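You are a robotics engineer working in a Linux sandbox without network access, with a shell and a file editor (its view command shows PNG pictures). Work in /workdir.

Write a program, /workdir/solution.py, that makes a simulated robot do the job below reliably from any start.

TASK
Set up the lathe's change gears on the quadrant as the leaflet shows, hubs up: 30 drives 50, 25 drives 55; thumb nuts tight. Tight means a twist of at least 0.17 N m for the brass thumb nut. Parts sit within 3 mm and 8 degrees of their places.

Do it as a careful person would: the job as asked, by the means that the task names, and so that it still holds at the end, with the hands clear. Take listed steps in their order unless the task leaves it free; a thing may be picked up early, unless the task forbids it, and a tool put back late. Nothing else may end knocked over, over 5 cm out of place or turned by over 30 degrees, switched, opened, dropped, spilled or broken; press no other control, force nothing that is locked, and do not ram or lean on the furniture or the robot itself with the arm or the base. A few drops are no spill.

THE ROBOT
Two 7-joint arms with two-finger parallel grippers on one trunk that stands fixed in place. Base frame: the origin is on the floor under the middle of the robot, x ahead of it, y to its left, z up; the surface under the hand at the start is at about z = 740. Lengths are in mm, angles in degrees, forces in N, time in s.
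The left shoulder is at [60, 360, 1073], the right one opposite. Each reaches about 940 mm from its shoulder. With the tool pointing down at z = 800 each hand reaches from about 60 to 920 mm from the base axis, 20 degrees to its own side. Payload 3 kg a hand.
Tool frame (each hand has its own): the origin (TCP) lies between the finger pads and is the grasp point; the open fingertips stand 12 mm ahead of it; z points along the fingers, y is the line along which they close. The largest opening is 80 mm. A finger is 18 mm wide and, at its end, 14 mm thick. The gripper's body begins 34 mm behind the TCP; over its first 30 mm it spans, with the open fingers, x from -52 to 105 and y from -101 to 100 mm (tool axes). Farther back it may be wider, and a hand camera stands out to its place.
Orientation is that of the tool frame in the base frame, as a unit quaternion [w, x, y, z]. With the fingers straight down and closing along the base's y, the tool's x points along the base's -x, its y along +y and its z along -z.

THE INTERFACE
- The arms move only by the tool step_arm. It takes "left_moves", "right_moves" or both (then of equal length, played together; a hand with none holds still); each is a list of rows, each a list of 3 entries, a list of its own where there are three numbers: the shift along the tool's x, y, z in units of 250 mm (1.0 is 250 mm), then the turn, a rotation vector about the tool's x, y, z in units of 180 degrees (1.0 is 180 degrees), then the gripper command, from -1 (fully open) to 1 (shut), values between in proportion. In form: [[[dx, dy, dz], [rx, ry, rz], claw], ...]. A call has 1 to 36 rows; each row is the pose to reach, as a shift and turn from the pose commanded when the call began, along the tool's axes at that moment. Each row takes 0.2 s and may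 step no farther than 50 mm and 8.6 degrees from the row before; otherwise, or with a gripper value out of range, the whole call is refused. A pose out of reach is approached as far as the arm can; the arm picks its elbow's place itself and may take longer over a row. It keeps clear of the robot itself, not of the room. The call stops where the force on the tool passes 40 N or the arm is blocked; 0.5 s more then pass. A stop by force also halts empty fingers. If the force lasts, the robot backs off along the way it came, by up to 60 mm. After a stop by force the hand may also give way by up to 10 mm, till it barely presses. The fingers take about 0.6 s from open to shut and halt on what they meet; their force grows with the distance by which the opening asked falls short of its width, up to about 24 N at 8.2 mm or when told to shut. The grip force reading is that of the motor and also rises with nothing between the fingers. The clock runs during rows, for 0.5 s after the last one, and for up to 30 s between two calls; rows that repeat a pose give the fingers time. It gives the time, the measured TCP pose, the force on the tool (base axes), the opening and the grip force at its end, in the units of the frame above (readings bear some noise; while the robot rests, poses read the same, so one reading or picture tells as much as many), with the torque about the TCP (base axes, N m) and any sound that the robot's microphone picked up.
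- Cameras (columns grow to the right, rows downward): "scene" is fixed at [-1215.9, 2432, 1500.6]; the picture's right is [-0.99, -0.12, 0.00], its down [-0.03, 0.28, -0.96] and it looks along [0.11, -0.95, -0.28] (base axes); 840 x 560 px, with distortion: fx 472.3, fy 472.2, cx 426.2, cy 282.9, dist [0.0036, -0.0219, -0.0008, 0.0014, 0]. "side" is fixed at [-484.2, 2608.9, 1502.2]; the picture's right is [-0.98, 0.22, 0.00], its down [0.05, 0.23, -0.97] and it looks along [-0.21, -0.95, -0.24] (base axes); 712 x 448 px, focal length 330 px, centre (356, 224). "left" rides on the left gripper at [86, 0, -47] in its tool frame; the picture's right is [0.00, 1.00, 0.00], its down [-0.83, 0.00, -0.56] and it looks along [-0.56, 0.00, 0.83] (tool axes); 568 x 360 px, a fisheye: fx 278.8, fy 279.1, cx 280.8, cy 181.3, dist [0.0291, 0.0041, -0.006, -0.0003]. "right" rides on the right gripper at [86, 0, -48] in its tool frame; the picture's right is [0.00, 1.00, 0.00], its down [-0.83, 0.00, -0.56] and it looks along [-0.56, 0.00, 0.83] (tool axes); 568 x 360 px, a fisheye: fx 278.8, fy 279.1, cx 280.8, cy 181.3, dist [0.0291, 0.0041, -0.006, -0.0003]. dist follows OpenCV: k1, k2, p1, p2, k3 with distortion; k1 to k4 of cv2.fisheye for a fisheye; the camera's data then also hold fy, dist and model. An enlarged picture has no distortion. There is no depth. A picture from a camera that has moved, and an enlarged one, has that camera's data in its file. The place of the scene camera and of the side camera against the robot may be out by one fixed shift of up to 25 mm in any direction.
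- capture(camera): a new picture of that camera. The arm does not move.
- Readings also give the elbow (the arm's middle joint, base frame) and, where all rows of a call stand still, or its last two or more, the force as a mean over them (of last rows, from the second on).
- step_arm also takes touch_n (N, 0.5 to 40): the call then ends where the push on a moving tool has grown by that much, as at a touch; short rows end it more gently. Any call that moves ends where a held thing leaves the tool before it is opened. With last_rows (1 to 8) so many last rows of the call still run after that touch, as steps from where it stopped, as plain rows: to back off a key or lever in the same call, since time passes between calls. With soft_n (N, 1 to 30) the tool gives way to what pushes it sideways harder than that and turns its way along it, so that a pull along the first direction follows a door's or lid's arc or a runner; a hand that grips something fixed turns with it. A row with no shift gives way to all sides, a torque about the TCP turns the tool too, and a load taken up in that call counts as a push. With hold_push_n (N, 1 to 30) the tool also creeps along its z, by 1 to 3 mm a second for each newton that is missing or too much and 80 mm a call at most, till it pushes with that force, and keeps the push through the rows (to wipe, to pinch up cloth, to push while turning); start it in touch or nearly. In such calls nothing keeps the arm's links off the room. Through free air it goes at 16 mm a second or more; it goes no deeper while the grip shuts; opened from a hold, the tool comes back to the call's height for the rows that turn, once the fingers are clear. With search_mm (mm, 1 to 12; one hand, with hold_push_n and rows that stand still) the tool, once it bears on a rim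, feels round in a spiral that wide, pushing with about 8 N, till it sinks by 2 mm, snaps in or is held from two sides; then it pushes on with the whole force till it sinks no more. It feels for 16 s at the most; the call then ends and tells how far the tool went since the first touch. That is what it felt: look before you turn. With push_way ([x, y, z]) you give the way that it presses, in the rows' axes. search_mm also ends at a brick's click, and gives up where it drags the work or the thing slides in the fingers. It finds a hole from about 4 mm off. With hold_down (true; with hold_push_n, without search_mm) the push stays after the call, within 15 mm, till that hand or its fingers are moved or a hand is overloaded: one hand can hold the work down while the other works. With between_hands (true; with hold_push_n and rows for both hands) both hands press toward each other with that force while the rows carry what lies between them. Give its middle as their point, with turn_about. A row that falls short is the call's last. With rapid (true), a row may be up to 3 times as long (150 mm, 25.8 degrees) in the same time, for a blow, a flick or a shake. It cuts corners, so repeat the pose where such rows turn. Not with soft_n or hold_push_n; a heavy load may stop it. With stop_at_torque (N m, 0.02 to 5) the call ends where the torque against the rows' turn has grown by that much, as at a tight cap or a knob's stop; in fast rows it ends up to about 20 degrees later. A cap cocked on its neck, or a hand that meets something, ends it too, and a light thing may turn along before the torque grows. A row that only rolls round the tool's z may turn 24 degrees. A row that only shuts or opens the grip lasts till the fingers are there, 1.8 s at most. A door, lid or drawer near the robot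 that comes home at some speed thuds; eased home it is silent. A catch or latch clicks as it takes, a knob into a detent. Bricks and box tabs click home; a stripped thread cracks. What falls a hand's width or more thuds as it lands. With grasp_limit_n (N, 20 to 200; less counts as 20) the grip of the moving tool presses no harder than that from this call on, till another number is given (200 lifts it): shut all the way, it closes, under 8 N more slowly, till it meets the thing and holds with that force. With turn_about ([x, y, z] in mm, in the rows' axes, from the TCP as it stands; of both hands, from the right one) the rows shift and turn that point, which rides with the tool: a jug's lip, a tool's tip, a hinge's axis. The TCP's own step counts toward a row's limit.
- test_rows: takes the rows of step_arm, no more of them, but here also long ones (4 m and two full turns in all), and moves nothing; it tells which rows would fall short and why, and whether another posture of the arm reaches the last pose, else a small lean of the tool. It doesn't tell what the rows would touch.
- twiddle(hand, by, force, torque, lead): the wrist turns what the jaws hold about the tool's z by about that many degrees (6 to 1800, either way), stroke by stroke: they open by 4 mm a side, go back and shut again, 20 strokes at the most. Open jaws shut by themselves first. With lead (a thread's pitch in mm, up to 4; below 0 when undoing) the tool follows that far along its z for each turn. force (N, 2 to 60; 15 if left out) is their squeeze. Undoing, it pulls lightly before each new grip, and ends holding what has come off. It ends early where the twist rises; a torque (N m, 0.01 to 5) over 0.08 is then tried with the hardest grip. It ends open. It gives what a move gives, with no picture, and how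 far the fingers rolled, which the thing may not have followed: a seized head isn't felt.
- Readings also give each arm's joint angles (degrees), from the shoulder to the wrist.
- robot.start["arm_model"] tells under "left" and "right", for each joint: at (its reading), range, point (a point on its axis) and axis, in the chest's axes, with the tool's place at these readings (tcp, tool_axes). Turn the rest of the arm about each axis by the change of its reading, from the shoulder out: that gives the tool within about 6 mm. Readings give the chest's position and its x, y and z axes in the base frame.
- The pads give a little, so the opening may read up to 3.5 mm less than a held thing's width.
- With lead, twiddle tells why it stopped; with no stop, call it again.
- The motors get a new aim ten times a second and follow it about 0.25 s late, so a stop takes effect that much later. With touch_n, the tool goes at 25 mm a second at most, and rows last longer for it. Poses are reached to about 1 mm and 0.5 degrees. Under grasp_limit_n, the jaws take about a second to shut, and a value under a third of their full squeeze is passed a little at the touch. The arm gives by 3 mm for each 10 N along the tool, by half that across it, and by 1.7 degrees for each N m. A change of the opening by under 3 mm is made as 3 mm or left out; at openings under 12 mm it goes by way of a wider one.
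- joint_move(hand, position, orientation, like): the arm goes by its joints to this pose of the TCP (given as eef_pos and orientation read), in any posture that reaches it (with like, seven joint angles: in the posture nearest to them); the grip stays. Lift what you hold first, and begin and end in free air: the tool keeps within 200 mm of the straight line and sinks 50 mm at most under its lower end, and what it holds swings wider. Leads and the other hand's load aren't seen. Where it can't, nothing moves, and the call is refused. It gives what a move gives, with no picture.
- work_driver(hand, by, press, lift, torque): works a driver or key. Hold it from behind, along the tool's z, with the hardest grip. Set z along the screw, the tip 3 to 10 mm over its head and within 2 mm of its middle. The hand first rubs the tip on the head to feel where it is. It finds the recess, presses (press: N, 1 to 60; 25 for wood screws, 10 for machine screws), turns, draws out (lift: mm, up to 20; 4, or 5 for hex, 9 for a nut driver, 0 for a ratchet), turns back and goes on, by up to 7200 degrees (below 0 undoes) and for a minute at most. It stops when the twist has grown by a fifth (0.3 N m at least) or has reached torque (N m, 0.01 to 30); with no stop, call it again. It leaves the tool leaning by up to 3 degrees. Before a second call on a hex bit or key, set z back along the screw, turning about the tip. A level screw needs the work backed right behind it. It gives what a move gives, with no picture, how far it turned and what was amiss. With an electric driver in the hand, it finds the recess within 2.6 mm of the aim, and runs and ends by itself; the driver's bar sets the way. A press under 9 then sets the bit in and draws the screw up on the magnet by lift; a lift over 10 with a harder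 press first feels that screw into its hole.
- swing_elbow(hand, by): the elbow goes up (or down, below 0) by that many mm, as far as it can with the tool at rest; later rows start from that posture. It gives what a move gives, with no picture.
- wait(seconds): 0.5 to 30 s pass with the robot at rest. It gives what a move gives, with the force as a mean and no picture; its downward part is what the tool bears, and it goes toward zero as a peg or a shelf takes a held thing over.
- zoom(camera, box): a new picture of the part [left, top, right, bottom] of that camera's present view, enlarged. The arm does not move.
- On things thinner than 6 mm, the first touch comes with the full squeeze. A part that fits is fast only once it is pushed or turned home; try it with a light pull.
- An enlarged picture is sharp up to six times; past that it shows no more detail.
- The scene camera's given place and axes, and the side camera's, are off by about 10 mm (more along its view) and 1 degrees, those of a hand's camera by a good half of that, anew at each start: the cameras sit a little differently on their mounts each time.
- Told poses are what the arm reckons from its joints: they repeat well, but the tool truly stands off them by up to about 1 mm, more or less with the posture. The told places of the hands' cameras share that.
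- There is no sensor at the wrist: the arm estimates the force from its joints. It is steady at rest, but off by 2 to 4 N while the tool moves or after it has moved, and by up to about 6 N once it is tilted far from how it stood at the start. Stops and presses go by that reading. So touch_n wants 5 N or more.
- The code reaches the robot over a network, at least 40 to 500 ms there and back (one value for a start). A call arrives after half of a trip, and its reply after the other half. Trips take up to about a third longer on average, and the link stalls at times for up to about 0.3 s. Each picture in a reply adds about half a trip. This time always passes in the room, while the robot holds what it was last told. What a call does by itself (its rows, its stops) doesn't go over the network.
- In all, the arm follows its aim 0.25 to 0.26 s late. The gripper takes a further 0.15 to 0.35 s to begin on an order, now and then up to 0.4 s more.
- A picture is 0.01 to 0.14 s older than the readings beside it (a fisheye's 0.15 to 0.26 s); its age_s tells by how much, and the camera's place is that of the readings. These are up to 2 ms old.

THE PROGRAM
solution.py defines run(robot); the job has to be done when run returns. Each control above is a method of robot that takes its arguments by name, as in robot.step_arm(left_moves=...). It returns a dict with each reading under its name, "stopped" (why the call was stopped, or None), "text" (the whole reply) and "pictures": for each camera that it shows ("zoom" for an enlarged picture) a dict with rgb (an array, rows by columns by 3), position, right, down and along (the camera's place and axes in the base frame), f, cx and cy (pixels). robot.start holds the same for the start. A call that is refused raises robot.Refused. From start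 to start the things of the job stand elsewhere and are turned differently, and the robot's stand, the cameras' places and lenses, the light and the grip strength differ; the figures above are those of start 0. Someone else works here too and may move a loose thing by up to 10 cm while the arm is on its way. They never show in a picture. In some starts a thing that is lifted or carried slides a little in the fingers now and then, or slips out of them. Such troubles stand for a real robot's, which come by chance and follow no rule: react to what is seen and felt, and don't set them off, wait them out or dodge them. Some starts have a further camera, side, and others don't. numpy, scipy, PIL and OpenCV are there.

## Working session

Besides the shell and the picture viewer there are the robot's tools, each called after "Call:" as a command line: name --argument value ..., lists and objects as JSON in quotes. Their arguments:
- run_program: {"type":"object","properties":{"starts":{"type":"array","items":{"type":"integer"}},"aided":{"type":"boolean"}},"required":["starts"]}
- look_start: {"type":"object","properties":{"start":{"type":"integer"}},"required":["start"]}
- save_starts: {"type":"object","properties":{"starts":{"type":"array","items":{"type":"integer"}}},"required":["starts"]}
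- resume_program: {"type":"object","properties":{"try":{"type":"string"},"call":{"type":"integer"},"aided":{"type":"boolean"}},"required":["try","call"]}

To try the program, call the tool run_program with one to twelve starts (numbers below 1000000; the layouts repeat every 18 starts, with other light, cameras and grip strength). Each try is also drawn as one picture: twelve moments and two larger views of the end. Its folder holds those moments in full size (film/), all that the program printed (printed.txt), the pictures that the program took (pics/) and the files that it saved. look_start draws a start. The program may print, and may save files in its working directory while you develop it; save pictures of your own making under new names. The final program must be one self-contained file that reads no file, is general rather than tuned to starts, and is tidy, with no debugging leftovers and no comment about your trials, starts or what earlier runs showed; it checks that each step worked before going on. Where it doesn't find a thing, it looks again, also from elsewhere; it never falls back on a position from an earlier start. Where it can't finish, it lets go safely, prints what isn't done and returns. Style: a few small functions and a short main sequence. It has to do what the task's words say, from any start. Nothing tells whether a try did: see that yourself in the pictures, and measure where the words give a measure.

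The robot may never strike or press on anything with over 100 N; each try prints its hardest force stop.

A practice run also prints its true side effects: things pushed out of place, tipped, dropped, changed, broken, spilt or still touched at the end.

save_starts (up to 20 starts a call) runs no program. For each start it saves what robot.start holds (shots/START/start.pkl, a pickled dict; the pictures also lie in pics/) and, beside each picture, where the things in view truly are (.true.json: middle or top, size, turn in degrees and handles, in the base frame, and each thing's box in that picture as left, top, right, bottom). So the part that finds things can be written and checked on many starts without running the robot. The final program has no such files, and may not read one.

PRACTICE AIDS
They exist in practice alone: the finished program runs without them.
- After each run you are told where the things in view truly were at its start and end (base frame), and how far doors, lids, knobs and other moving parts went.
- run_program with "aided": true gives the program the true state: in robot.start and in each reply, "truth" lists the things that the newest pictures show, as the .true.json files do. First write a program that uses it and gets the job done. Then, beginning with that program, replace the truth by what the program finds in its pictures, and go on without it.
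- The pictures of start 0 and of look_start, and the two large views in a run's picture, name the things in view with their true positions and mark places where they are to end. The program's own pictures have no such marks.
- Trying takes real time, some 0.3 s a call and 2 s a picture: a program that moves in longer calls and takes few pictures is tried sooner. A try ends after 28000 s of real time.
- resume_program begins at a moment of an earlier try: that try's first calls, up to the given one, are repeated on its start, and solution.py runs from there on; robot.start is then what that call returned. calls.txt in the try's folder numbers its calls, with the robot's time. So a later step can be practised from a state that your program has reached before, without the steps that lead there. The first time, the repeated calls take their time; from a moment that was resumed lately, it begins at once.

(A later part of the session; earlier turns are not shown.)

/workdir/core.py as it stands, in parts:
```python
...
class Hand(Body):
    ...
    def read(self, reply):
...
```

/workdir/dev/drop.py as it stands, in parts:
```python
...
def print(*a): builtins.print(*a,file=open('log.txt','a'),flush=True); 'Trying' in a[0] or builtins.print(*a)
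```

```bash
cd /workdir; python3 - <<'EOF'
import re
for s in range(113,119):
    L=open(f'runs/051_start{s}/log.txt').read().split('\n'); print('##',s)
    out=[]
    for i,l in enumerate(L):
        if 'DROP' in l:
            t=next((x for x in L[i:] if 'TRUTH' in x),''); out.append(re.sub(r'\s+',' ',l)[:60]+' -> '+re.sub(r'\.0|\[\d+ \d+s\] TRUTH','',t)[:110])
    print(*out,sep='\n')
    tr=[l[14:] for l in L if l.startswith('Trying') and 'not between' not in l]
    import collections; print('  ',dict(collections.Counter(tr)))
EOF
```

```text
## 113
[71 133s] DROP 30 tooth gear [731.2 100.7 872.4] ->  [([733, 101, 789], 0)]
[90 166s] DROP spacer [732.4 10.1 869.2] ->  [([733, 9, 789], 0), ([823, 109, 757], 0)]
[110 202s] DROP 50 tooth gear [754.3 55. 870.6] ->  [([754, 55, 789], 0)]
[133 240s] DROP spacer [735. 101.8 871.8] ->  [([733, 9, 789], 0), ([806, 101, 760], 90)]
   {'the left hand does not get at the spacer.': 14}
## 114
[68 141s] DROP 30 tooth gear [681.7 100.8 873.5] ->  [([592, 221, 764], 23)]
[107 218s] DROP spacer [680.6 10.2 870.3] ->  [([502, 171, 748], 0), ([683, 10, 789], 0)]
[128 258s] DROP 50 tooth gear [731.5 236.3 868.9] ->  [([739, 287, 757], 0)]
[201 405s] DROP spacer [682.1 100.6 869.8] ->  [([612, 133, 760], 90), ([683, 10, 789], 0)]
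[304 626s] DROP 25 tooth gear [705.6 54.4 871.3] ->  [([819, -45, 758], 55)]
[362 750s] DROP 55 tooth gear [ 712. -128.3 868.1] ->  [([721, -174, 757], 0)]
[434 886s] DROP washer [662.9 57.2 863.1] ->  [([646, 108, 765], 0), ([704, 56, 817], 0), ([682, 101, 817], 0)]
[493 1014s] DROP thumb nut [682.1 100.6 864.5] ->  [([683, 101, 833], 0), ([524, -133, 750], 25), ([563, 79, 755], 0)]
[534 1321s] DROP thumb nut [672.8 61.4 865. ] ->  [([683, 101, 825], 0), ([524, -133, 750], 25), ([551, 72, 755], 0)]
[590 1662s] DROP thumb nut [680.8 6.2 864.5] ->  [([683, 101, 825], 0), ([659, -13, 812], 0), ([704, 55, 825], 0)]
   {'the spacer has to be turned up.': 1, 'the 25 tooth gear needs a better hold.': 1, 'the washer needs a better hold.': 1}
## 115
[68 140s] DROP 30 tooth gear [682.4 101. 871.4] ->  [([683, 100, 789], 0)]
[89 180s] DROP spacer [684.3 21.1 870.4] ->  [([367, 1083, 11], 90), ([596, 364, 757], 0)]
[125 252s] DROP 50 tooth gear [743. 354.3 847.3] ->  [([743, 354, 757], 0)]
   {'no spacer is to be seen.': 1}
## 116
[70 142s] DROP 30 tooth gear [681.1 100. 871. ] ->  [([709, 163, 768], 40)]
[106 216s] DROP spacer [633.6 359.3 829.3] ->  [([781, 105, 757], 0), ([633, 358, 757], 0)]
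[144 292s] DROP 50 tooth gear [704.7 55. 872.2] ->  [([704, 55, 789], 0)]
[165 330s] DROP spacer [646.5 292.4 866.8] ->  [([683, 9, 789], 0), ([640, 321, 757], 0)]
[202 404s] DROP 25 tooth gear [728.3 -4.4 871. ] ->  [([751, -59, 757], 0)]
[242 487s] DROP 55 tooth gear [ 746.8 -185.2 867.4] ->  [([762, -234, 757], 0)]
[314 624s] DROP washer [682.6 9.8 861.6] ->  [([682, 9, 817], 0), ([704, 55, 817], 0), ([682, 100, 817], 0)]
[339 670s] DROP thumb nut [678.4 98.9 865.1] ->  [([542, 112, 755], 0), ([506, -70, 746], 0), ([643, 90, 769], 0)]
[409 1039s] DROP thumb nut [704.1 54.3 866.5] ->  [([683, 101, 825], 0), ([506, -70, 746], 0), ([493, 130, 746], 180)]
[482 1420s] DROP thumb nut [491.6 130.8 860.2] ->  [([683, 101, 825], 0), ([704, 55, 825], 0), ([483, 137, 746], 180)]
   {'the thumb nut needs a better hold.': 1, 'the thumb nut does not bite on the leadscrew stud.': 1, 'the thumb nut has to be turned up.': 2}
## 117
[72 140s] DROP 30 tooth gear [683.3 99.9 872.8] ->  [([656, 171, 760], 169)]
   {'no 30 tooth gear is to be seen.': 1}
## 118
[71 160s] DROP 30 tooth gear [735.4 100.4 872.9] ->  [([733, 101, 789], 0)]
[91 204s] DROP spacer [732.1 12.1 870.4] ->  [([728, 34, 783], 0), ([660, 341, 757], 0)]
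[151 338s] DROP 50 tooth gear [753.6 55.5 872.4] ->  [([866, 41, 750], 178)]
   {'the fingers met something beside the spacer.': 1, 'no 50 tooth gear is to be seen.': 1}
```

```bash
cd /workdir && ls && cat build.sh && wc -l src/*.py && ./build.sh && wc -l solution.py && awk 'length>120' solution.py | head; cat src/a_head.py src/b_vision.py
```

```text
build.sh
core.py
dev
explore_base.py
geo0.py
geo1.py
mont.py
my
pics
resume.sh
runs
shots
solution.py
src
src_043
src_v1
start0
sum.py
#!/bin/bash
cd /workdir; cat src/*.py > core.py; cat core.py $1 > solution.py; python3 -c "import ast;ast.parse(open('solution.py').read())"
  116 src/a_head.py
  339 src/b_vision.py
  189 src/c_hand.py
  200 src/d_bench.py
  274 src/e_job.py
 1118 total
1118 solution.py
"""Sets up a lathe's change gears on the quadrant, in the order of the leaflet.

Lengths are in mm and angles in degrees, in the robot's base frame unless said otherwise.
"""
from contextlib import suppress
from dataclasses import dataclass, replace

import cv2
import numpy as np
from scipy.ndimage import binary_erosion, binary_propagation, maximum_filter, uniform_filter1d
from scipy.optimize import least_squares
from scipy.spatial.transform import Rotation

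UP = np.array([0.0, 0.0, 1.0])
BENCH_Z = 740.0


@dataclass(frozen=True)
class Kind:
    """A ring-shaped part; the pads reach `grip` down its wall. A gear's radius and wall are those of its hub."""
    name: str
    radius: float
    bevel: float
    bore: float
    bore_bevel: float
    wall: float
    height: float
    grip: float
    teeth: int = 0

    @property
    def outer(self):
        return MODULE * (self.teeth / 2 + 1) if self.teeth else self.radius


MODULE = 1.25
GEARS = {n: Kind(f"{n} tooth gear", 11.5, 0.4, 6.2, 1.0, 9.0, 17.0, 7.6, n) for n in (25, 30, 40, 50, 55)}
SPACER = Kind("spacer", 11.0, 0.4, 6.2, 1.0, 16.6, 17.0, 10.0)
WASHER = Kind("washer", 12.0, 0.4, 4.3, 0.5, 3.6, 4.0, 3.4)
NUT = Kind("thumb nut", 12.0, 0.6, 4.2, 0.7, 11.4, 12.0, 10.0)
NUT_LEAD = 1.25
SNUG, TIGHT, HARD = 0.1, 0.18, 0.27  # twists in N m

# The quadrant, measured from the middle of its plate's face; x points away from the labels.
STUDS = {"spindle": (-7.0, 45.45), "middle": (14.2, 0.0), "leadscrew": (-7.0, -45.45)}
PLATE = (55.0, 100.0)
LABELS = [(-44.7, 57.0), (-44.7, -57.0)]
LABEL = (5.5, 28.0)
COLLAR_Z, COLLAR_RADIUS = 17.2, 9.75
STUD_Z, STUD_FACE = 67.4, 3.12
ARM_Z = 11.0
BOARD_X, BOARD_Y, BOARD_Z = (-155.0, 115.0), (-320.0, 320.0), -14.2
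PEGS = [(-105.0, y, -1.0) for y in (85.0, 145.0, 205.0)]
LEAFLET_X, LEAFLET_LEAN = 130.0, 0.7

STEPS = [(GEARS[30], "spindle"), (SPACER, "leadscrew"), (GEARS[50], "middle"),
         (SPACER, "spindle"), (GEARS[25], "middle"), (GEARS[55], "leadscrew")]
STEPS += [(kind, stud) for kind in (WASHER, NUT) for stud in STUDS]
MESHES_WITH = {GEARS[50]: (GEARS[30], "spindle"), GEARS[55]: (GEARS[25], "middle")}


class Setback(Exception):
    """A step went wrong and may be tried again."""


class Lost(Setback):
    """A part is not where it should be, but can't be far from the given place."""

    def __init__(self, message, place):
        super().__init__(message)
        self.place = place


class Missing(Setback):
    """A part is nowhere to be seen on the bench."""


class NoBite(Setback):
    """A nut turns on its stud without coming to bear."""


# ---------------------------------------------------------------- geometry

def unit(v):
    return v / np.linalg.norm(v, axis=-1, keepdims=True)


def turn(vector):
    return Rotation.from_rotvec(vector, degrees=True).as_matrix()


def angle_between(a, b):
    return np.degrees(np.arccos(np.clip(unit(a) @ unit(b), -1, 1)))


def heading(v):
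    return np.degrees(np.arctan2(v[1], v[0]))


def across(axis):
    """Two unit vectors square to the axis; for an upright axis, the base's x and y."""
    first = unit(np.cross([0, 1, 0] if abs(axis[1]) < 0.9 else [1, 0, 0], axis))
    return first, np.cross(axis, first)


def spokes(axis, count):
    first, second = across(axis)
    angles = np.arange(count)[:, None] * 2 * np.pi / count
    return np.cos(angles) * first + np.sin(angles) * second


def attitude(yaw, pitch=0.0):
    """Tool axes with the fingers down; a positive pitch raises the camera's side."""
    return turn([0, 0, yaw]) @ np.diag([-1.0, 1.0, -1.0]) @ turn([0, pitch, 0])


# ---------------------------------------------------------------- pictures and edges

class Picture:
    """A picture that is read at points in space, whatever its lens."""

    def __init__(self, raw, origin, axes):
        self.image = raw["rgb"].astype(np.float32)
        self.origin, self.axes = origin, axes
        self.focal = np.array([raw["f"], raw.get("fy", raw["f"])])
        self.centre = np.array([raw["cx"], raw["cy"]])
        self.fisheye = raw["dist"] if raw.get("model") == "fisheye" else None

    def project(self, points):
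        local = (points - self.origin) @ self.axes
        if self.fisheye is None:
            return self.centre + self.focal * local[..., :2] / np.maximum(local[..., 2:], 1e-3)
        side = np.linalg.norm(local[..., :2], axis=-1, keepdims=True) + 1e-9
        theta = np.arctan2(side, local[..., 2:])
        bent = theta * (1 + sum(k * theta ** (2 * i + 2) for i, k in enumerate(self.fisheye)))
        return self.centre + self.focal * local[..., :2] * bent / side

    def shows(self, points):
        pixels = self.project(points)
        inside = np.all((pixels > 2) & (pixels < np.array(self.image.shape[1::-1]) - 3), axis=-1)
        if self.fisheye is not None:
            inside &= unit(points - self.origin) @ self.axes[:, 2] > 0.53
        return inside

    def grain(self, point):
        """The size of a pixel at that point."""
        local = (point - self.origin) @ self.axes
        return (local[2] if self.fisheye is None else np.linalg.norm(local)) / self.focal[0]

    def colours(self, grid, blur=0.7):
        pixels = self.project(grid).astype(np.float32)
        image = cv2.GaussianBlur(self.image, (0, 0), blur)
        return cv2.remap(image, pixels[..., 0], pixels[..., 1], cv2.INTER_CUBIC,
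                         borderMode=cv2.BORDER_REPLICATE).clip(0, 255)


def sweep(picture, things, reach, cell):
    """Slides each thing across the line of sight; gives them where they match the edges best, the best first."""
    centre = things[0].origin
    sight = unit(centre - picture.origin)
    plane = np.array(across(sight))
    depth = np.linalg.norm(centre - picture.origin)

    def flat(points):
        rays = points - picture.origin
        return (rays * depth / (rays @ sight)[:, None]) @ plane.T

    outlines = [thing.outline(picture) for thing in things]
    size = int(max(np.abs(flat(points)).max() for points, _ in outlines) / cell) + 2
    margin = int(reach / cell)
    steps = np.arange(-size - margin, size + margin + 1) * cell
    grid = centre + steps[None, :, None] * plane[0] + steps[:, None, None] * plane[1]
    patch = np.sqrt(picture.colours(grid, max(0.7, 0.6 * cell / picture.grain(centre))) + 10)
    dx, dy = cv2.Sobel(patch, -1, 1, 0), cv2.Sobel(patch, -1, 0, 1)
    xx, yy, xy = (dx * dx).sum(-1), (dy * dy).sum(-1), (dx * dy).sum(-1)
    weight = picture.shows(grid) / (xx + yy + 4 * np.median(xx + yy) + 0.3)
    edges = cv2.GaussianBlur(np.dstack([(yy - xx) * weight, -2 * xy * weight]).astype(np.float32), (0, 0), 0.8)
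    matches = []
    for thing, (points, tangents) in zip(things, outlines):
        at = flat(points)
        way = unit(flat(points + 0.01 * tangents) - at)
        cells = np.rint(at / cell).astype(int) + size
        template = np.zeros((2 * size + 1, 2 * size + 1, 2), np.float32)
        np.add.at(template, (cells[:, 1], cells[:, 0]),
                  np.stack([way[:, 0] ** 2 - way[:, 1] ** 2, 2 * way[:, 0] * way[:, 1]], -1))
        _, score, _, best = cv2.minMaxLoc(cv2.matchTemplate(edges, template, cv2.TM_CCORR))
        shift = (np.array(best) - margin) * cell @ plane
        matches.append((score / np.sqrt(len(points)), replace(thing, origin=thing.origin + shift)))
    return [thing for _, thing in sorted(matches, key=lambda match: -match[0])]


def find_edges(picture, points, tangents, reach):
    """The edge beside each outline point, as the normal of its plane through the camera; zero where there is none."""
    grain = picture.grain(points.mean(0))
    normals = unit(np.cross(points - picture.origin, tangents))
    count = int(max(reach / grain, 1.5) * 3) + 1
    offsets = np.arange(-count, count + 1) * grain / 3
    line = points[:, None] + offsets[None, :, None] * normals[:, None]
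    strip = np.concatenate([line + k * grain * tangents[:, None] for k in (-2, -1, 0, 1, 2)])
    profile = np.sqrt(picture.colours(strip) + 10).reshape(5, *line.shape).mean(0)
    slope = np.linalg.norm(np.gradient(profile, axis=1), axis=-1) * 3
    inner = slope[:, 1:-1]
    peaks = np.where((inner >= slope[:, :-2]) & (inner > slope[:, 2:]), inner, 0)
    best = (np.sqrt(peaks) * np.exp(-(offsets[1:-1] / offsets[-1]) ** 2)).argmax(1)
    rows = np.arange(len(points))
    found = (peaks[rows, best] > 0.12) & picture.shows(points)
    return unit(np.cross(line[rows, best + 1] - picture.origin, tangents)) * found[:, None]


def fit(picture, guess, slack, reaches):
    """Lays a thing's outline on the picture's edges; gives it with the share of the outline that lies on them.

    Its shift and turn from the guess, in its own axes, are held loosely to within the slack.
    """
    change, slack = np.zeros(6), np.array(slack, float)
    grain = picture.grain(guess.origin)
    for reach in reaches:
        thing = guess.moved(change)
        points, tangents = thing.outline(picture)
        local = thing.local(points)
        normals = find_edges(picture, points, tangents, reach)
        scale = max(reach / 4, grain / 2)

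        def gaps(trial):
            return ((guess.moved(trial).place(local) - picture.origin) * normals).sum(1)

        def misfit(trial):
            scaled = gaps(trial) / scale
            return np.r_[np.sign(scaled) * np.sqrt(np.log1p(scaled ** 2)), trial / slack]

        change = least_squares(misfit, change, x_scale=slack, max_nfev=12).x
    return guess.moved(change), np.mean(normals.any(1) & (np.abs(gaps(change)) < max(0.12, 0.8 * grain)))


def clarity(picture, thing):
    """How well the picture's shading changes across the outline rather than along it: up to 1."""
    points, tangents = thing.outline(picture)
    sight = unit(points - picture.origin)
    normals = unit(np.cross(sight, tangents))
    steps = np.array([-1.5, 0, 1.5]) * max(picture.grain(thing.origin), 0.15)
    grid = np.stack([points + a * normals + 2 * b * np.cross(normals, sight) for a in steps for b in steps])
    patch = np.sqrt(picture.colours(grid) + 10).reshape(3, 3, -1, 3)
    over = ((patch[2] - patch[0]).mean(0) ** 2).sum(-1)
    along = ((patch[:, 2] - patch[:, 0]).mean(0) ** 2).sum(-1) / 4
    return np.mean((over - along) / (over + along + 0.06) * picture.shows(points))


# ---------------------------------------------------------------- the quadrant and the parts

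SURE = 0.62  # the least match for a loose part


@dataclass(eq=False)
class Body:
    origin: np.ndarray
    axes: np.ndarray

    def place(self, local):
        return self.origin + np.asarray(local, float) @ self.axes.T

    def local(self, points):
        return (points - self.origin) @ self.axes

    def carry(self, thing):
        """A thing given in this body's frame, in the base frame."""
        return replace(thing, origin=self.place(thing.origin), axes=self.axes @ thing.axes)

    def adopt(self, thing):
        """A thing given in the base frame, in this body's frame."""
        return replace(thing, origin=self.local(thing.origin), axes=self.axes.T @ thing.axes)

    def moved(self, change):
        return replace(self, origin=self.place(change[:3]), axes=self.axes @ turn(change[3:]))

    def outline(self, picture):
        """Points on the edges that this camera should see, and the edges' directions there."""
        points, tangents = (np.vstack(column) for column in zip(*self.edges(self.local(picture.origin))))
        return self.place(points), tangents @ self.axes.T


@dataclass(eq=False)
class Quadrant(Body):
    bare: bool = True

    def levelled(self):
        return replace(self, axes=turn([0, 0, heading(self.axes[:, 0])]))

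    def stud(self, name, height=STUD_Z):
        return self.place([*STUDS[name], height])

    def edges(self, eye):
        """The labels' borders and the studs' ends; while the studs are bare, their collars too."""
        for middle in LABELS:
            for along, count in ((0, 6), (1, 20)):
                for side in (-1, 1):
                    edge = np.full((count, 2), float(side))
                    edge[:, along] = np.linspace(-0.85, 0.85, count)
                    yield np.c_[middle + edge * LABEL, np.zeros(count)], np.tile(np.eye(3)[along], (count, 1))
        for radius, height, count in [(STUD_FACE, STUD_Z, 12)] + [(COLLAR_RADIUS, COLLAR_Z, 24)] * self.bare:
            for stud in STUDS.values():
                yield [*stud, height] + radius * spokes(UP, count), np.cross(UP, spokes(UP, count))


@dataclass(eq=False)
class Part(Body):
    """Its origin is the middle of its top face, and z its axis; a gear's x points at a tooth."""
    kind: Kind

    @property
    def axis(self):
        return self.axes[:, 2]

    @property
    def foot(self):
        return self.origin - self.kind.height * self.axis

    @property
    def fallen(self):
        return self.axis[2] < 0.4

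    def turned(self):
        """The same part, with its other face taken for the top."""
        return replace(self, origin=self.foot, axes=self.axes * [1, -1, -1])

    def rims(self):
        """Points round its upper rims, and round its foot."""
        kind, out = self.kind, spokes(UP, 24)
        rings = [(kind.radius, 0), (kind.outer, kind.wall), (kind.outer, kind.height)]
        return self.place(np.vstack([radius * out - depth * UP for radius, depth in rings]))

    def underside(self):
        """The point under its middle that is as low as its lowest."""
        return np.r_[(self.origin + self.foot)[:2] / 2, self.rims()[:, 2].min()]

    def edges(self, eye):
        kind, out = self.kind, spokes(UP, 40)
        rings = [(kind.radius - kind.bevel, 0, UP), (kind.radius, kind.bevel, out + UP),
                 (kind.bore + kind.bore_bevel, 0, UP), (kind.bore, kind.bore_bevel, UP - out),
                 (kind.radius, kind.wall, out)]
        for radius, depth, normal in rings:
            points = radius * out - depth * UP
            seen = (unit(eye - points) * unit(normal)).sum(1) > 0.1
            yield points[seen], np.cross(UP, out[seen])
        count = int(kind.wall * np.linalg.norm(unit(eye)[:2]) / 1.5)
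        for side in (-1, 1):
            angle = np.arctan2(eye[1], eye[0]) + side * np.arccos(min(1, kind.radius / np.hypot(*eye[:2])))
            depths = (np.arange(count)[:, None] + 0.5) * kind.wall / max(count, 1)
            yield kind.radius * np.array([np.cos(angle), np.sin(angle), 0]) - depths * UP, np.tile(UP, (count, 1))


def fit_quadrant(picture, guess, reach, yaws=(0,)):
    """The quadrant near the guess, and the share of its outline that was seen."""
    sight = unit(guess.origin - picture.origin) @ guess.axes
    depths = (0, -5, 5, -10, 10, -15, 15) if len(yaws) == 1 and reach > 10 else (0,)
    trials = [guess.moved([*(depth * sight), 0, 0, yaw]) for yaw in yaws for depth in depths]
    return fit(picture, sweep(picture, trials, reach, 1.0)[0], (5, 5, 8, 1, 1, 2), (2.5, 2, 1.5, 1, 0.7, 0.5))


def read_teeth(picture, gear):
    """The gear turned so that its x points at a tooth, and how clearly its number of teeth shows."""
    teeth = gear.kind.teeth
    out = spokes(UP, 12 * teeth)
    radii = MODULE * (teeth / 2 + np.array([-1.9, -0.6, -0.3, 0, 0.3]))
    rings = gear.place(radii[:, None, None] * out - gear.kind.wall * UP)
    colours = np.sqrt(picture.colours(rings) + 10)
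    unlike_disc = np.tanh(np.linalg.norm(colours[1:] - colours[0], axis=-1)).mean(0)
    ripple = (unlike_disc - uniform_filter1d(unlike_disc, 12, mode="wrap")) * picture.shows(rings[-1])
    wave = -np.fft.rfft(ripple)[teeth] / len(ripple)
    return gear.moved([0, 0, 0, 0, 0, -np.angle(wave, deg=True) / teeth]), abs(wave) / (ripple.std() + 0.02)


def count_teeth(picture, part):
    """A gear as the kind that its teeth show it to be, or None; a seeming spacer amid teeth is a gear's hub."""
    if not part or part.kind in (WASHER, NUT):
        return part
    gear, clearness = max((read_teeth(picture, replace(part, kind=kind)) for kind in GEARS.values()),
                          key=lambda reading: reading[1])
    if part.kind == SPACER:
        return gear if clearness > 0.35 else part
    return gear if clearness > 0.15 else None


def looks_like(picture, part):
    """Whether it has its kind's colour: washers are dark, and only bronze and brass are warm, unless a face glares."""
    kind = part.kind
    face_on = angle_between(part.axis, picture.origin - part.origin) < 75
    ring = part.place((kind.radius + kind.bore) / 2 * spokes(UP, 24) - (1 if face_on else kind.wall / 2) * UP)
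    red, green, blue = np.median(picture.colours(ring[None])[0], axis=0)
    if kind == WASHER and red + green + blue > 0.88 * np.median(picture.image.sum(-1)):
        return False
    return face_on and max(red, green) > 190 or (red > 1.45 * blue + 5) == (kind in (SPACER, NUT))


def fit_part(picture, guesses, slack):
    """The part that is seen at one of the guesses, or None; and how surely, up to 1."""
    fits = [fit(picture, guess, slack, (1.2, 0.8, 0.5, 0.3, 0.2)) for guess in guesses]
    part, match = max(((part, (share + clarity(picture, part)) / 2) for part, share in fits), key=lambda pair: pair[1])
    return (part, match) if match > 0.5 and looks_like(picture, part) else (None, 0.0)


def find_part(picture, guesses, reach):
    """As fit_part, for a part that is within that reach of a guess; the first guess is the likeliest."""
    trials = [guesses[0], *sweep(picture, guesses[:1], reach, 0.5), *sweep(picture, guesses, reach, 0.5)[:3]]
    return fit_part(picture, trials, (3, 3, 6, 8, 8, 1))


def leanings(picture, spot, kind):
    """Guesses at a part that shows its face at that spot, however it leans, or that lies there on its side."""
    eye = picture.origin - spot
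    leans = [turn(tilt * way) for tilt in range(0, 55, 9) for way in spokes(UP, max(1, round(tilt / 1.6)))]
    guesses = [Part(spot, axes, kind) for axes in leans if angle_between(axes[:, 2], eye) < 70]
    sides = [turn(90 * way) for way in spokes(UP, 48) if kind in (SPACER, NUT)]
    return guesses + [Part(spot + kind.height / 4 * axes[:, 2], axes, kind) for axes in sides if axes[:, 2] @ eye > 0]


def identify(picture, spot, wanted):
    """The part that is near that spot, or None; in doubt, it is taken for the wanted kind."""
    fits = [find_part(picture, leanings(picture, spot, kind), 10) for kind in (GEARS[40], SPACER, WASHER, NUT)]
    fits = [(count_teeth(picture, part), match + 0.05 * (part.kind == wanted)) for part, match in fits if match > SURE]
    return max((pair for pair in fits if pair[0]), key=lambda pair: pair[1], default=[None])[0]


def ground_grid(centre, half, height, cell):
    x, y = (np.arange(-h, h + cell / 2, cell) + c for c, h in zip(centre, half))
    return np.stack([*np.meshgrid(x, y, indexing="ij"), np.full((len(x), len(y)), height)], -1)


def blue_spots(picture, count=3):
    """The bluest places on the bench: where the quadrant's painted arm may be."""
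    grid = ground_grid((650, 0), (350, 600), BENCH_Z + 35, 3)
    red, green, blue = np.log(picture.colours(grid, 1.0) + 10).transpose(2, 0, 1)
    tint = np.minimum(2.5 * (blue - green), blue - red)
    tint = cv2.GaussianBlur(np.where(picture.shows(grid), tint, -0.5), (0, 0), 4)
    for _ in range(count):
        spot = grid[np.unravel_index(tint.argmax(), tint.shape)]
        yield spot
        tint[np.linalg.norm(grid - spot, axis=-1) < 90] = -1


def odd_spots(picture, grid, radius, least):
    """Spots that differ from all that lies at that radius round them, as bores and small parts do; clearest first."""
    middle, *around = (np.sqrt(picture.colours(grid + radius * way, 1.0) + 10) for way in [0, *spokes(UP, 12)])
    contrast = np.linalg.norm(around - middle, axis=-1).min(0) * picture.shows(grid)
    peaks = (contrast == maximum_filter(contrast, 15)) & (contrast > least)
    return grid[peaks][np.argsort(-contrast[peaks])]


def duster_points(picture, grid):
    """Points well inside what is yellow and too large for a part."""
    red, green, blue = picture.colours(grid).transpose(2, 0, 1)
    yellow = (np.minimum(red, green) > 1.9 * blue) & picture.shows(grid)
    duster = binary_propagation(binary_erosion(yellow, np.ones((22, 22)), border_value=1), mask=yellow)
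    return grid[binary_erosion(duster, np.ones((9, 9)), border_value=1)]
```

```bash
cd /workdir && cat src/c_hand.py src/d_bench.py
```

```text
# ---------------------------------------------------------------- the hands

TIP, PAD = 12.4, 9.0
CAMERA = np.array([86.0, 0.0, -47.3])
CRUISE_Z = 866.0
UPPER_ARM, FOREARM, WRIST, FLANGE = 326.0, 393.0, 88.0, 207.0
# A wall with a shelf stands close beside the right shoulder, so that elbow stays low, ahead and inward.
STEEPEST_UPPER_ARM = {"left": 105.0, "right": 72.0}
HIGHEST_ELBOW = 1380.0
PARKING = {"left": (450.0, 380.0, 1000.0), "right": (750.0, -345.0, 875.0)}
LEEWAY = {"left": 150.0, "right": 200.0}  # how far a hand may cross the middle while the other is parked


class Hand(Body):
    """One arm with its gripper and camera, and the quadrant as this arm reckons it."""

    def __init__(self, robot, name):
        self.robot, self.name = robot, name
        self.side = 1 if name == "left" else -1
        self.shoulder = np.add(robot.start["chest position"], robot.start["arm_model"][name]["point"][0])
        self.read(robot.start)
        self.lens = robot.start["pictures"][name]
        self.camera_axes = self.axes.T @ self.told_axes(self.lens)
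        self.camera_place = CAMERA @ self.camera_axes
        self.camera_turn = np.eye(3)
        self.opening = 80.0
        self.quadrant = None
        self.held = None

    @staticmethod
    def told_axes(raw):
        return np.stack([raw["right"], raw["down"], raw["along"]], 1)

    def read(self, reply):
        w, x, y, z = reply[self.name + "_orientation"]
        self.axes = Rotation.from_quat([x, y, z, w]).as_matrix()
        self.origin = np.array(reply[self.name + "_eef_pos"])
        self.elbow = np.array(reply[self.name + "_elbow"])
        self.width = reply[self.name + "_gripper_width"]
        self.joints = np.array(reply[self.name + "_joint angles"])
        wound = heading(self.origin - self.shoulder) + self.side * self.joints[6]
        self.yaw = wound + (heading(self.axes[:, 1]) - 90 - wound + 180) % 360 - 180
        self.pitch = np.degrees(np.arctan2(self.axes[2, 0], -self.axes[2, 2]))
        return reply

    def play(self, poses, **options):
        """Runs through the poses and tells whether it was stopped on the way."""
        rows = [[list(self.local(position) / 250), list(Rotation.from_matrix(self.axes.T @ axes).as_rotvec() / np.pi),
                 1 - self.opening / 40] for position, axes in poses]
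        stopped = self.read(self.robot.step_arm(**{self.name + "_moves": rows}, **options))["stopped"]
        if self.held and (self.width < 12 or "left the tool" in (stopped or "")):
            kind, self.held = self.held.kind, None
            raise Lost(f"the {kind.name} is not between the fingers", self.origin)
        return bool(stopped)

    def move(self, position, yaw=None, pitch=None, within=3.0):
        """Goes smoothly through free air."""
        goal = np.r_[position, self.yaw if yaw is None else yaw, self.pitch if pitch is None else pitch]
        for _ in range(3):
            start = np.r_[self.origin, self.yaw, self.pitch]
            way = goal - start
            count = int(1.5 * max(np.linalg.norm(way[:3]) / (25 if self.held else 45), np.linalg.norm(way[3:]) / 8)) + 2
            times = np.r_[np.arange(1, count + 1) / count, 1]
            path = start + (times ** 2 * (3 - 2 * times))[:, None] * way
            for leg in np.array_split(path, count // 36 + 1):
                if self.play([(pose[:3], attitude(*pose[3:])) for pose in leg]):
                    raise Setback(f"the {self.name} hand met something on its way")
            if np.linalg.norm(self.origin - position) < within:
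                return
        raise Setback(f"the {self.name} hand fell short of its aim")

    def feel_to(self, position, axes, speed=20.0, touch=11.0):
        """Goes straight and slowly till it is there or is held up; gives the distance that is left."""
        count = min(35, int(np.linalg.norm(position - self.origin) / (0.2 * speed)) + 1)
        path = [*np.linspace(self.origin, position, count + 1)[1:], position]
        self.play([(point, axes) for point in path], touch_n=touch)
        return np.linalg.norm(self.origin - position)

    def rise(self):
        """Goes straight up till the hand is above the studs."""
        if self.origin[2] < CRUISE_Z - 3:
            self.move(np.r_[self.origin[:2], CRUISE_Z])

    def tuck_elbow(self):
        """Brings the elbow back over the arm if it has drifted outward, by asking for the opposite roll of the arm."""
        if self.joints[2] > 10 and self.elbow[2] < HIGHEST_ELBOW:
            x, y, z, w = Rotation.from_matrix(self.axes).as_quat()
            with suppress(self.robot.Refused):
                self.read(self.robot.joint_move(hand=self.name, position=list(self.origin), orientation=[w, x, y, z],
                                                like=list(self.joints * [1, 1, -1, 1, 1, 1, 1])))

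    def travel(self, position, yaw, pitch, within=80.0):
        self.rise()
        self.tuck_elbow()
        self.move(position, yaw, pitch, within)

    def park(self):
        if np.linalg.norm(self.origin - PARKING[self.name]) > 10:
            self.travel(np.array(PARKING[self.name]), 0, 0)

    def set_jaws(self, opening):
        self.opening = opening
        self.play([(self.origin, self.axes)] * 4)

    def twist(self, by, torque, **options):
        """Turns what is between the jaws clockwise, and tells whether the twist rose to that torque."""
        stopped = self.read(self.robot.twiddle(hand=self.name, by=by, torque=torque, **options))["stopped"]
        return "torque asked for" in (stopped or "")

    def reaches(self, position, yaw, pitch, spare=8.0):
        """Whether the arm is long enough, keeps off the other and the shelf, and can roll its wrist that far."""
        tool = attitude(yaw, pitch)[:, 2]
        flange = position - FLANGE * tool - self.shoulder
        wrist = flange - WRIST * unit(flange - (flange @ tool) * tool)
        span = np.linalg.norm(wrist)
        if not 250 < span < UPPER_ARM + FOREARM - spare or self.side * position[1] < -LEEWAY[self.name]:
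            return False
        bend = np.arccos((UPPER_ARM ** 2 + span ** 2 - FOREARM ** 2) / (2 * UPPER_ARM * span))
        steepness = np.degrees(bend + np.arcsin(wrist[2] / span))
        return steepness < STEEPEST_UPPER_ARM[self.name] and -150 < self.side * (yaw - heading(flange)) < 95

    def picture(self, raw, told=None):
        told = self.told_axes(raw) if told is None else told
        return Picture(raw, self.origin + told @ self.camera_place, told @ self.camera_turn)

    def look(self):
        return self.picture(self.robot.capture(camera=self.name)["pictures"][self.name])

    def zoom(self, point, radius):
        """An enlarged picture of the ball of that radius about the point."""
        view = self.picture(self.lens, self.axes @ self.camera_axes)
        size = np.array(view.image.shape[1::-1])
        rim = view.project(point + radius * spokes(unit(point - view.origin), 12))
        low, high = rim.min(0), rim.max(0)
        grow = np.maximum(0, 45 - (high - low) / 2)
        box = [int(v) for v in (*np.clip(low - grow, 0, size - 30), *np.clip(high + grow, 30, size))]
        return self.picture(self.robot.zoom(camera=self.name, box=box)["pictures"]["zoom"])

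    def view(self, point, distance, yaw, pitch, slant):
        """Goes where the camera sees the point at that slant from straight down, or as near as it reaches."""
        ray = turn([0, 0, yaw]) @ turn([0, -slant, 0]) @ -UP
        place = point - distance * ray - attitude(yaw, pitch) @ CAMERA
        place[2] = max(place[2], CRUISE_Z)
        ways = [unit((place - self.shoulder) * [1, 1, 0]) * step for step in sorted(range(-300, 300, 5), key=abs)]
        self.travel(next((place + way for way in ways if self.reaches(place + way, yaw, pitch, 20)), place), yaw, pitch)


def locate_quadrant(hand):
    """Looks over the bench, from more places if need be, till the quadrant is seen."""
    for place in [(520, 150, 1030), (600, 280, 1000), (560, 0, 1000), (400, 200, 1000)]:
        hand.travel(np.array(place), 0, 0)
        for spot in blue_spots(hand.look()):
            guess = Quadrant(spot - ARM_Z * UP, np.eye(3))
            picture = hand.zoom(guess.origin, 140)
            guess, _ = fit_quadrant(picture, guess, 40, range(-180, 180, 3))
            guess, share = fit_quadrant(picture, guess.levelled(), 20)
            if share > 0.6:
                return guess.levelled()
    raise Setback("the quadrant is not to be seen")


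def calibrate(hand, guess):
    """Finds the camera's true mount and the quadrant's place from views of it all round."""
    toward = heading(guess.origin - hand.shoulder)
    views = []
    for swing, pitch, slant in [(0, 0, 25), (-55, 0, 25), (-25, -22, 45), (20, 18, 12), (55, 0, 25), (0, -10, 35)]:
        hand.view(guess.origin, 215, toward + swing, pitch, slant)
        picture = hand.zoom(guess.origin + 10 * UP, 105)
        seen, share = fit_quadrant(picture, guess, 30)
        if share > 0.5:
            normals = find_edges(picture, *seen.outline(picture), 0.5)
            views.append((hand.origin, picture.axes @ hand.camera_turn.T, normals @ picture.axes))
    if len(views) < 4:
        raise Setback(f"the {hand.name} camera saw too little of the quadrant")

    def quadrant(values):
        return guess.moved([*values[6:9], 0, 0, values[9]])

    def misfit(values):
        points = quadrant(values).outline(picture)[0]
        return np.concatenate([((points - tool - told @ values[:3]) @ told @ turn(values[3:6]) * normals).sum(1)
                               for tool, told, normals in views])

    values = least_squares(misfit, np.r_[hand.camera_place, np.zeros(7)]).x
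    values = least_squares(misfit, values, loss="cauchy", f_scale=0.2).x
    hand.camera_place, hand.camera_turn = values[:3], turn(values[3:6])
    hand.quadrant = replace(quadrant(values), bare=False)


# ---------------------------------------------------------------- what lies on the bench

def sheet(xs, ys, z):
    x, y = np.meshgrid(xs, ys)
    return np.c_[x.ravel(), y.ravel(), np.full(x.size, z)]


def fixture_points():
    """Points on the board, the pegs, the quadrant's plate and arm, and the leaflet, in the quadrant's frame."""
    along = np.linspace(*BOARD_Y, 90)
    plate = [np.linspace(-half, half, int(half / 3)) for half in PLATE]
    points = [sheet(np.linspace(*BOARD_X, 38), along, BOARD_Z), sheet(*plate, 0.0),
              sheet(np.linspace(-22, 22, 6), np.linspace(-70, 62, 16), ARM_Z)]
    points += [peg + 4 * spokes(UP, 6) for peg in PEGS]
    points += [sheet(LEAFLET_X + LEAFLET_LEAN * rise, along[::2], rise - 24) for rise in range(0, 200, 12)]
    return np.vstack(points)


class Bench:
    """The two hands, the loose parts that they have seen, and the parts on the studs (in the quadrant's frame)."""

    def __init__(self, robot):
        self.hands = [Hand(robot, "left"), Hand(robot, "right")]
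        self.busy = self.hands[0]
        self.loose = []
        self.stacks = {stud: [] for stud in STUDS}
        self.mishaps = []  # the hand, its place and its yaw, each time that the present step went wrong

    @property
    def quadrant(self):
        return self.hands[0].quadrant

    def make_way_for(self, hand):
        for other in self.hands:
            if other is not hand:
                other.park()
        self.busy = hand

    def seat(self, stud):
        """The height over the quadrant's plate at which the next part on that stud will rest."""
        return COLLAR_Z + sum(part.kind.height for part in self.stacks[stud])

    def obstacles(self, ground, without=None):
        """Points on all that stands out over the ground round that place, but for one loose part."""
        fixtures = fixture_points()
        points = [fixtures[fixtures[:, 2] > self.quadrant.local(ground)[2] + 4]]
        for stud in STUDS:
            points += [[*STUDS[stud], z] + 6 * spokes(UP, 8) for z in np.linspace(COLLAR_Z, STUD_Z, 8)]
            points += [part.rims() for part in self.stacks[stud]]
        points = np.vstack([self.quadrant.place(np.vstack(points)),
                            *(part.rims() for part in self.loose if part is not without)])
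        return points[np.linalg.norm((points - ground)[:, :2], axis=1) < 170]

    def scan(self, hand, centre, wanted=None, swing=0.0, slant=10.0, height=20.0, least=3.0):
        """Looks down on the bench round that place, and notes the parts that lie there at about that height."""
        self.make_way_for(hand)
        hand.opening = 80.0
        hand.view(np.r_[centre[:2], BENCH_Z], 330, swing, 25 - slant, slant)
        picture = hand.look()
        grid = ground_grid(centre, (130, 250), BENCH_Z + height, 1.5)
        skipped = [hand.quadrant.stud(stud, z) for stud in STUDS for z in np.linspace(COLLAR_Z, STUD_Z, 6)]
        skipped += [*duster_points(picture, grid)]
        if not wanted:
            skipped += [hand.quadrant.place([x, y + k * 12, 0]) for x, y in LABELS for k in range(-2, 3)]
        skipped += [part.origin for part in self.loose if part.kind == wanted or not part.fallen]
        for spot in [*odd_spots(picture, grid, 9, least)[:30], *odd_spots(picture, grid, 18, 4.0)[:10]]:
            aside = np.linalg.norm(np.cross(np.array(skipped) - spot, unit(spot - picture.origin)), axis=1)
            if aside.min() > 16 and hand.quadrant.local(spot)[0] < LEAFLET_X + 15:
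                self.note(identify(hand.zoom(spot, 50), spot, wanted))
                skipped.append(spot)

    def note(self, part):
        """Takes a part that is not on a stud into the list, in place of any that it must be or has replaced."""
        if part and all(np.linalg.norm((part.origin - self.quadrant.stud(stud))[:2]) > 10 for stud in STUDS):
            self.loose = [other for other in self.loose if np.linalg.norm(other.origin - part.origin) > 18
                          and not (part.kind.teeth and other.kind == part.kind)] + [part]

    def forget(self, part):
        self.loose = [other for other in self.loose if other is not part]

    def survey(self, wanted=None, how=()):
        for hand in self.hands:
            for x in (0, -220):
                self.scan(hand, self.quadrant.place([x, 190 * hand.side, 0]), wanted, *how)

    def known(self, kind):
        return [part for part in self.loose if part.kind == kind]

    def seek(self, kind):
        """The loose parts of that kind, or only those among the studs, which are in the way.

        Where none is known, it looks again, and then from other sides.
        """
        for how in [(), (35, 25, 35, 1.8), (-35, 25, 15, 1.1), (0, 15, 60, 1.1)]:
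            if not self.known(kind):
                self.survey(kind, how)
        if not self.known(kind):
            raise Missing(f"no {kind.name} is to be seen")
        parts = self.known(kind)
        return [part for part in parts if np.all(abs(self.quadrant.local(part.origin)[:2]) < PLATE)] or parts

    def doubt(self, hand, place, yaw):
        """What speaks against this approach: mishaps there, the more so if they came of a like one."""
        return sum(1 + 3 * (who is hand and abs(how - yaw) < 20)
                   for who, where, how in self.mishaps if np.linalg.norm((where - place)[:2]) < 50)

    def free_spot(self):
        """The clearest place on the mat before the board; both hands reach there."""
        spots = sheet(np.arange(-260, -200, 15) + self.quadrant.origin[0], np.arange(-90, 91, 15), BENCH_Z)
        others = self.obstacles(spots.mean(0))
        others = np.vstack([others, *(part.rims() for part in self.loose)])
        return spots[np.linalg.norm((spots[:, None] - others)[..., :2], axis=-1).min(1).argmax()]


# ---------------------------------------------------------------- planning a hold

JAW_ROOM = 13.0
PAD_GIVE = 1.2
LEAST_CLEARANCE = 1.0
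MOST_OVERLAP = 4.0  # obstacles are reckoned generously, so as a last resort the fingers feel their way past them
PITCHES = (-24, 48)  # beyond these the gripper would touch the bench


def clearance(points, position, axes, opening):
    """How far the points stay from the gripper while it comes in along its fingers."""
    x, y, z = ((points - position) @ axes).T
    y, jaw = np.abs(y), opening / 2
    blocks = [(-PAD, PAD, jaw, jaw + 14, TIP), (-11, 11, jaw, jaw + 26, -7), (-22, 22, 0, 103, -34),
              (-52, 0, 0, 17, -45), (70, 114, 0, 14, -49), (0, 114, 0, 14, -60)]
    return min(np.max([x0 - x, x - x1, y0 - y, y - y1, z - end], axis=0).min(initial=99)
               for x0, x1, y0, y1, end in blocks)


def tip_depth(axes, up=UP):
    """How far the fingertips' lowest corners are under the TCP."""
    lean = np.radians(angle_between(-axes[:, 2], up))
    return TIP * np.cos(lean) + PAD * np.sin(lean)


def grasp_point(part, axes):
    """Where the TCP goes so that the pads take the part's wall and their tips stay off what is under it."""
    if part.fallen:
        return np.r_[part.origin[:2], part.underside()[2] + 2.5 + tip_depth(axes)]
    on_peg = part.kind == WASHER and part.foot[2] > BENCH_Z + 13
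    return part.origin + part.axis * (tip_depth(axes, part.axis) - part.kind.grip - 1.2 * on_peg)


def plan_pick(bench, hand, part, stud):
    """The best (merit, yaw, pitch) for this hand to take the part with, as squarely as it can; or None."""
    points = bench.obstacles(part.underside(), part)
    toward = heading(part.origin - hand.shoulder)
    axis = part.axis if abs(part.axis[2]) < 0.992 else UP * np.sign(part.axis[2])
    plans = []
    for yaw in range(-120, 121, 4):
        ahead, aside, _ = axis @ attitude(yaw)
        if abs(aside) > 0.05:
            continue
        square = (np.degrees(np.arctan2(-ahead, axis[2])) - 70) % 360 - 290
        pitches = {*range(PITCHES[0], 30, 3), np.clip(square, PITCHES[0], 30)}
        for pitch in sorted(pitches, key=lambda pitch: abs(pitch - square)):
            axes, lean = attitude(yaw, pitch), abs(pitch - square)
            position = grasp_point(part, axes)
            if (lean < 46 or part.fallen) and hand.reaches(position, yaw, pitch):
                room = clearance(points, position, axes, 2 * part.kind.radius + JAW_ROOM)
                direct = lean < 1 and hand.reaches(hand.quadrant.stud(stud), toward, 0)
                merit = 8 * direct - 0.2 * lean - 0.02 * abs(yaw - toward) - bench.doubt(hand, position, yaw)
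                if room > LEAST_CLEARANCE:
                    plans.append((merit + min(room, 8), yaw, pitch))
                    break
                if room > -MOST_OVERLAP:
                    plans.append((merit + 4 * room - 40, yaw, pitch))
    return max(plans, default=None)


def upright_pitch(held):
    """The tool's pitch at which a part held like that stands upright."""
    return (np.degrees(np.arctan2(held.axis[0], -held.axis[2])) + 90) % 360 - 90


def stance(held, spot, axes):
    """Where the TCP is when the held part, or else the fingertips, come down on that spot."""
    underside = Body(np.zeros(3), axes).carry(held).underside()
    return spot - np.r_[underside[:2], min(underside[2], -tip_depth(axes))]


def plan_place(bench, hand, spot, pitch):
    """The yaw with which the hand best puts what it holds on that spot, or None."""
    points = bench.obstacles(spot)
    toward = heading(spot - hand.shoulder)
    plans = []
    for yaw in range(-100, 101, 4):
        axes = attitude(yaw, pitch)
        position = stance(hand.held, spot, axes)
        if hand.reaches(position, yaw, pitch):
            room = clearance(points, position, axes, 2 * hand.held.kind.radius + JAW_ROOM)
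            if room > LEAST_CLEARANCE:
                plans.append((min(room, 4) - 0.02 * abs(yaw) - 0.005 * abs(yaw - toward), yaw))
    return max(plans)[1] if plans else None
```

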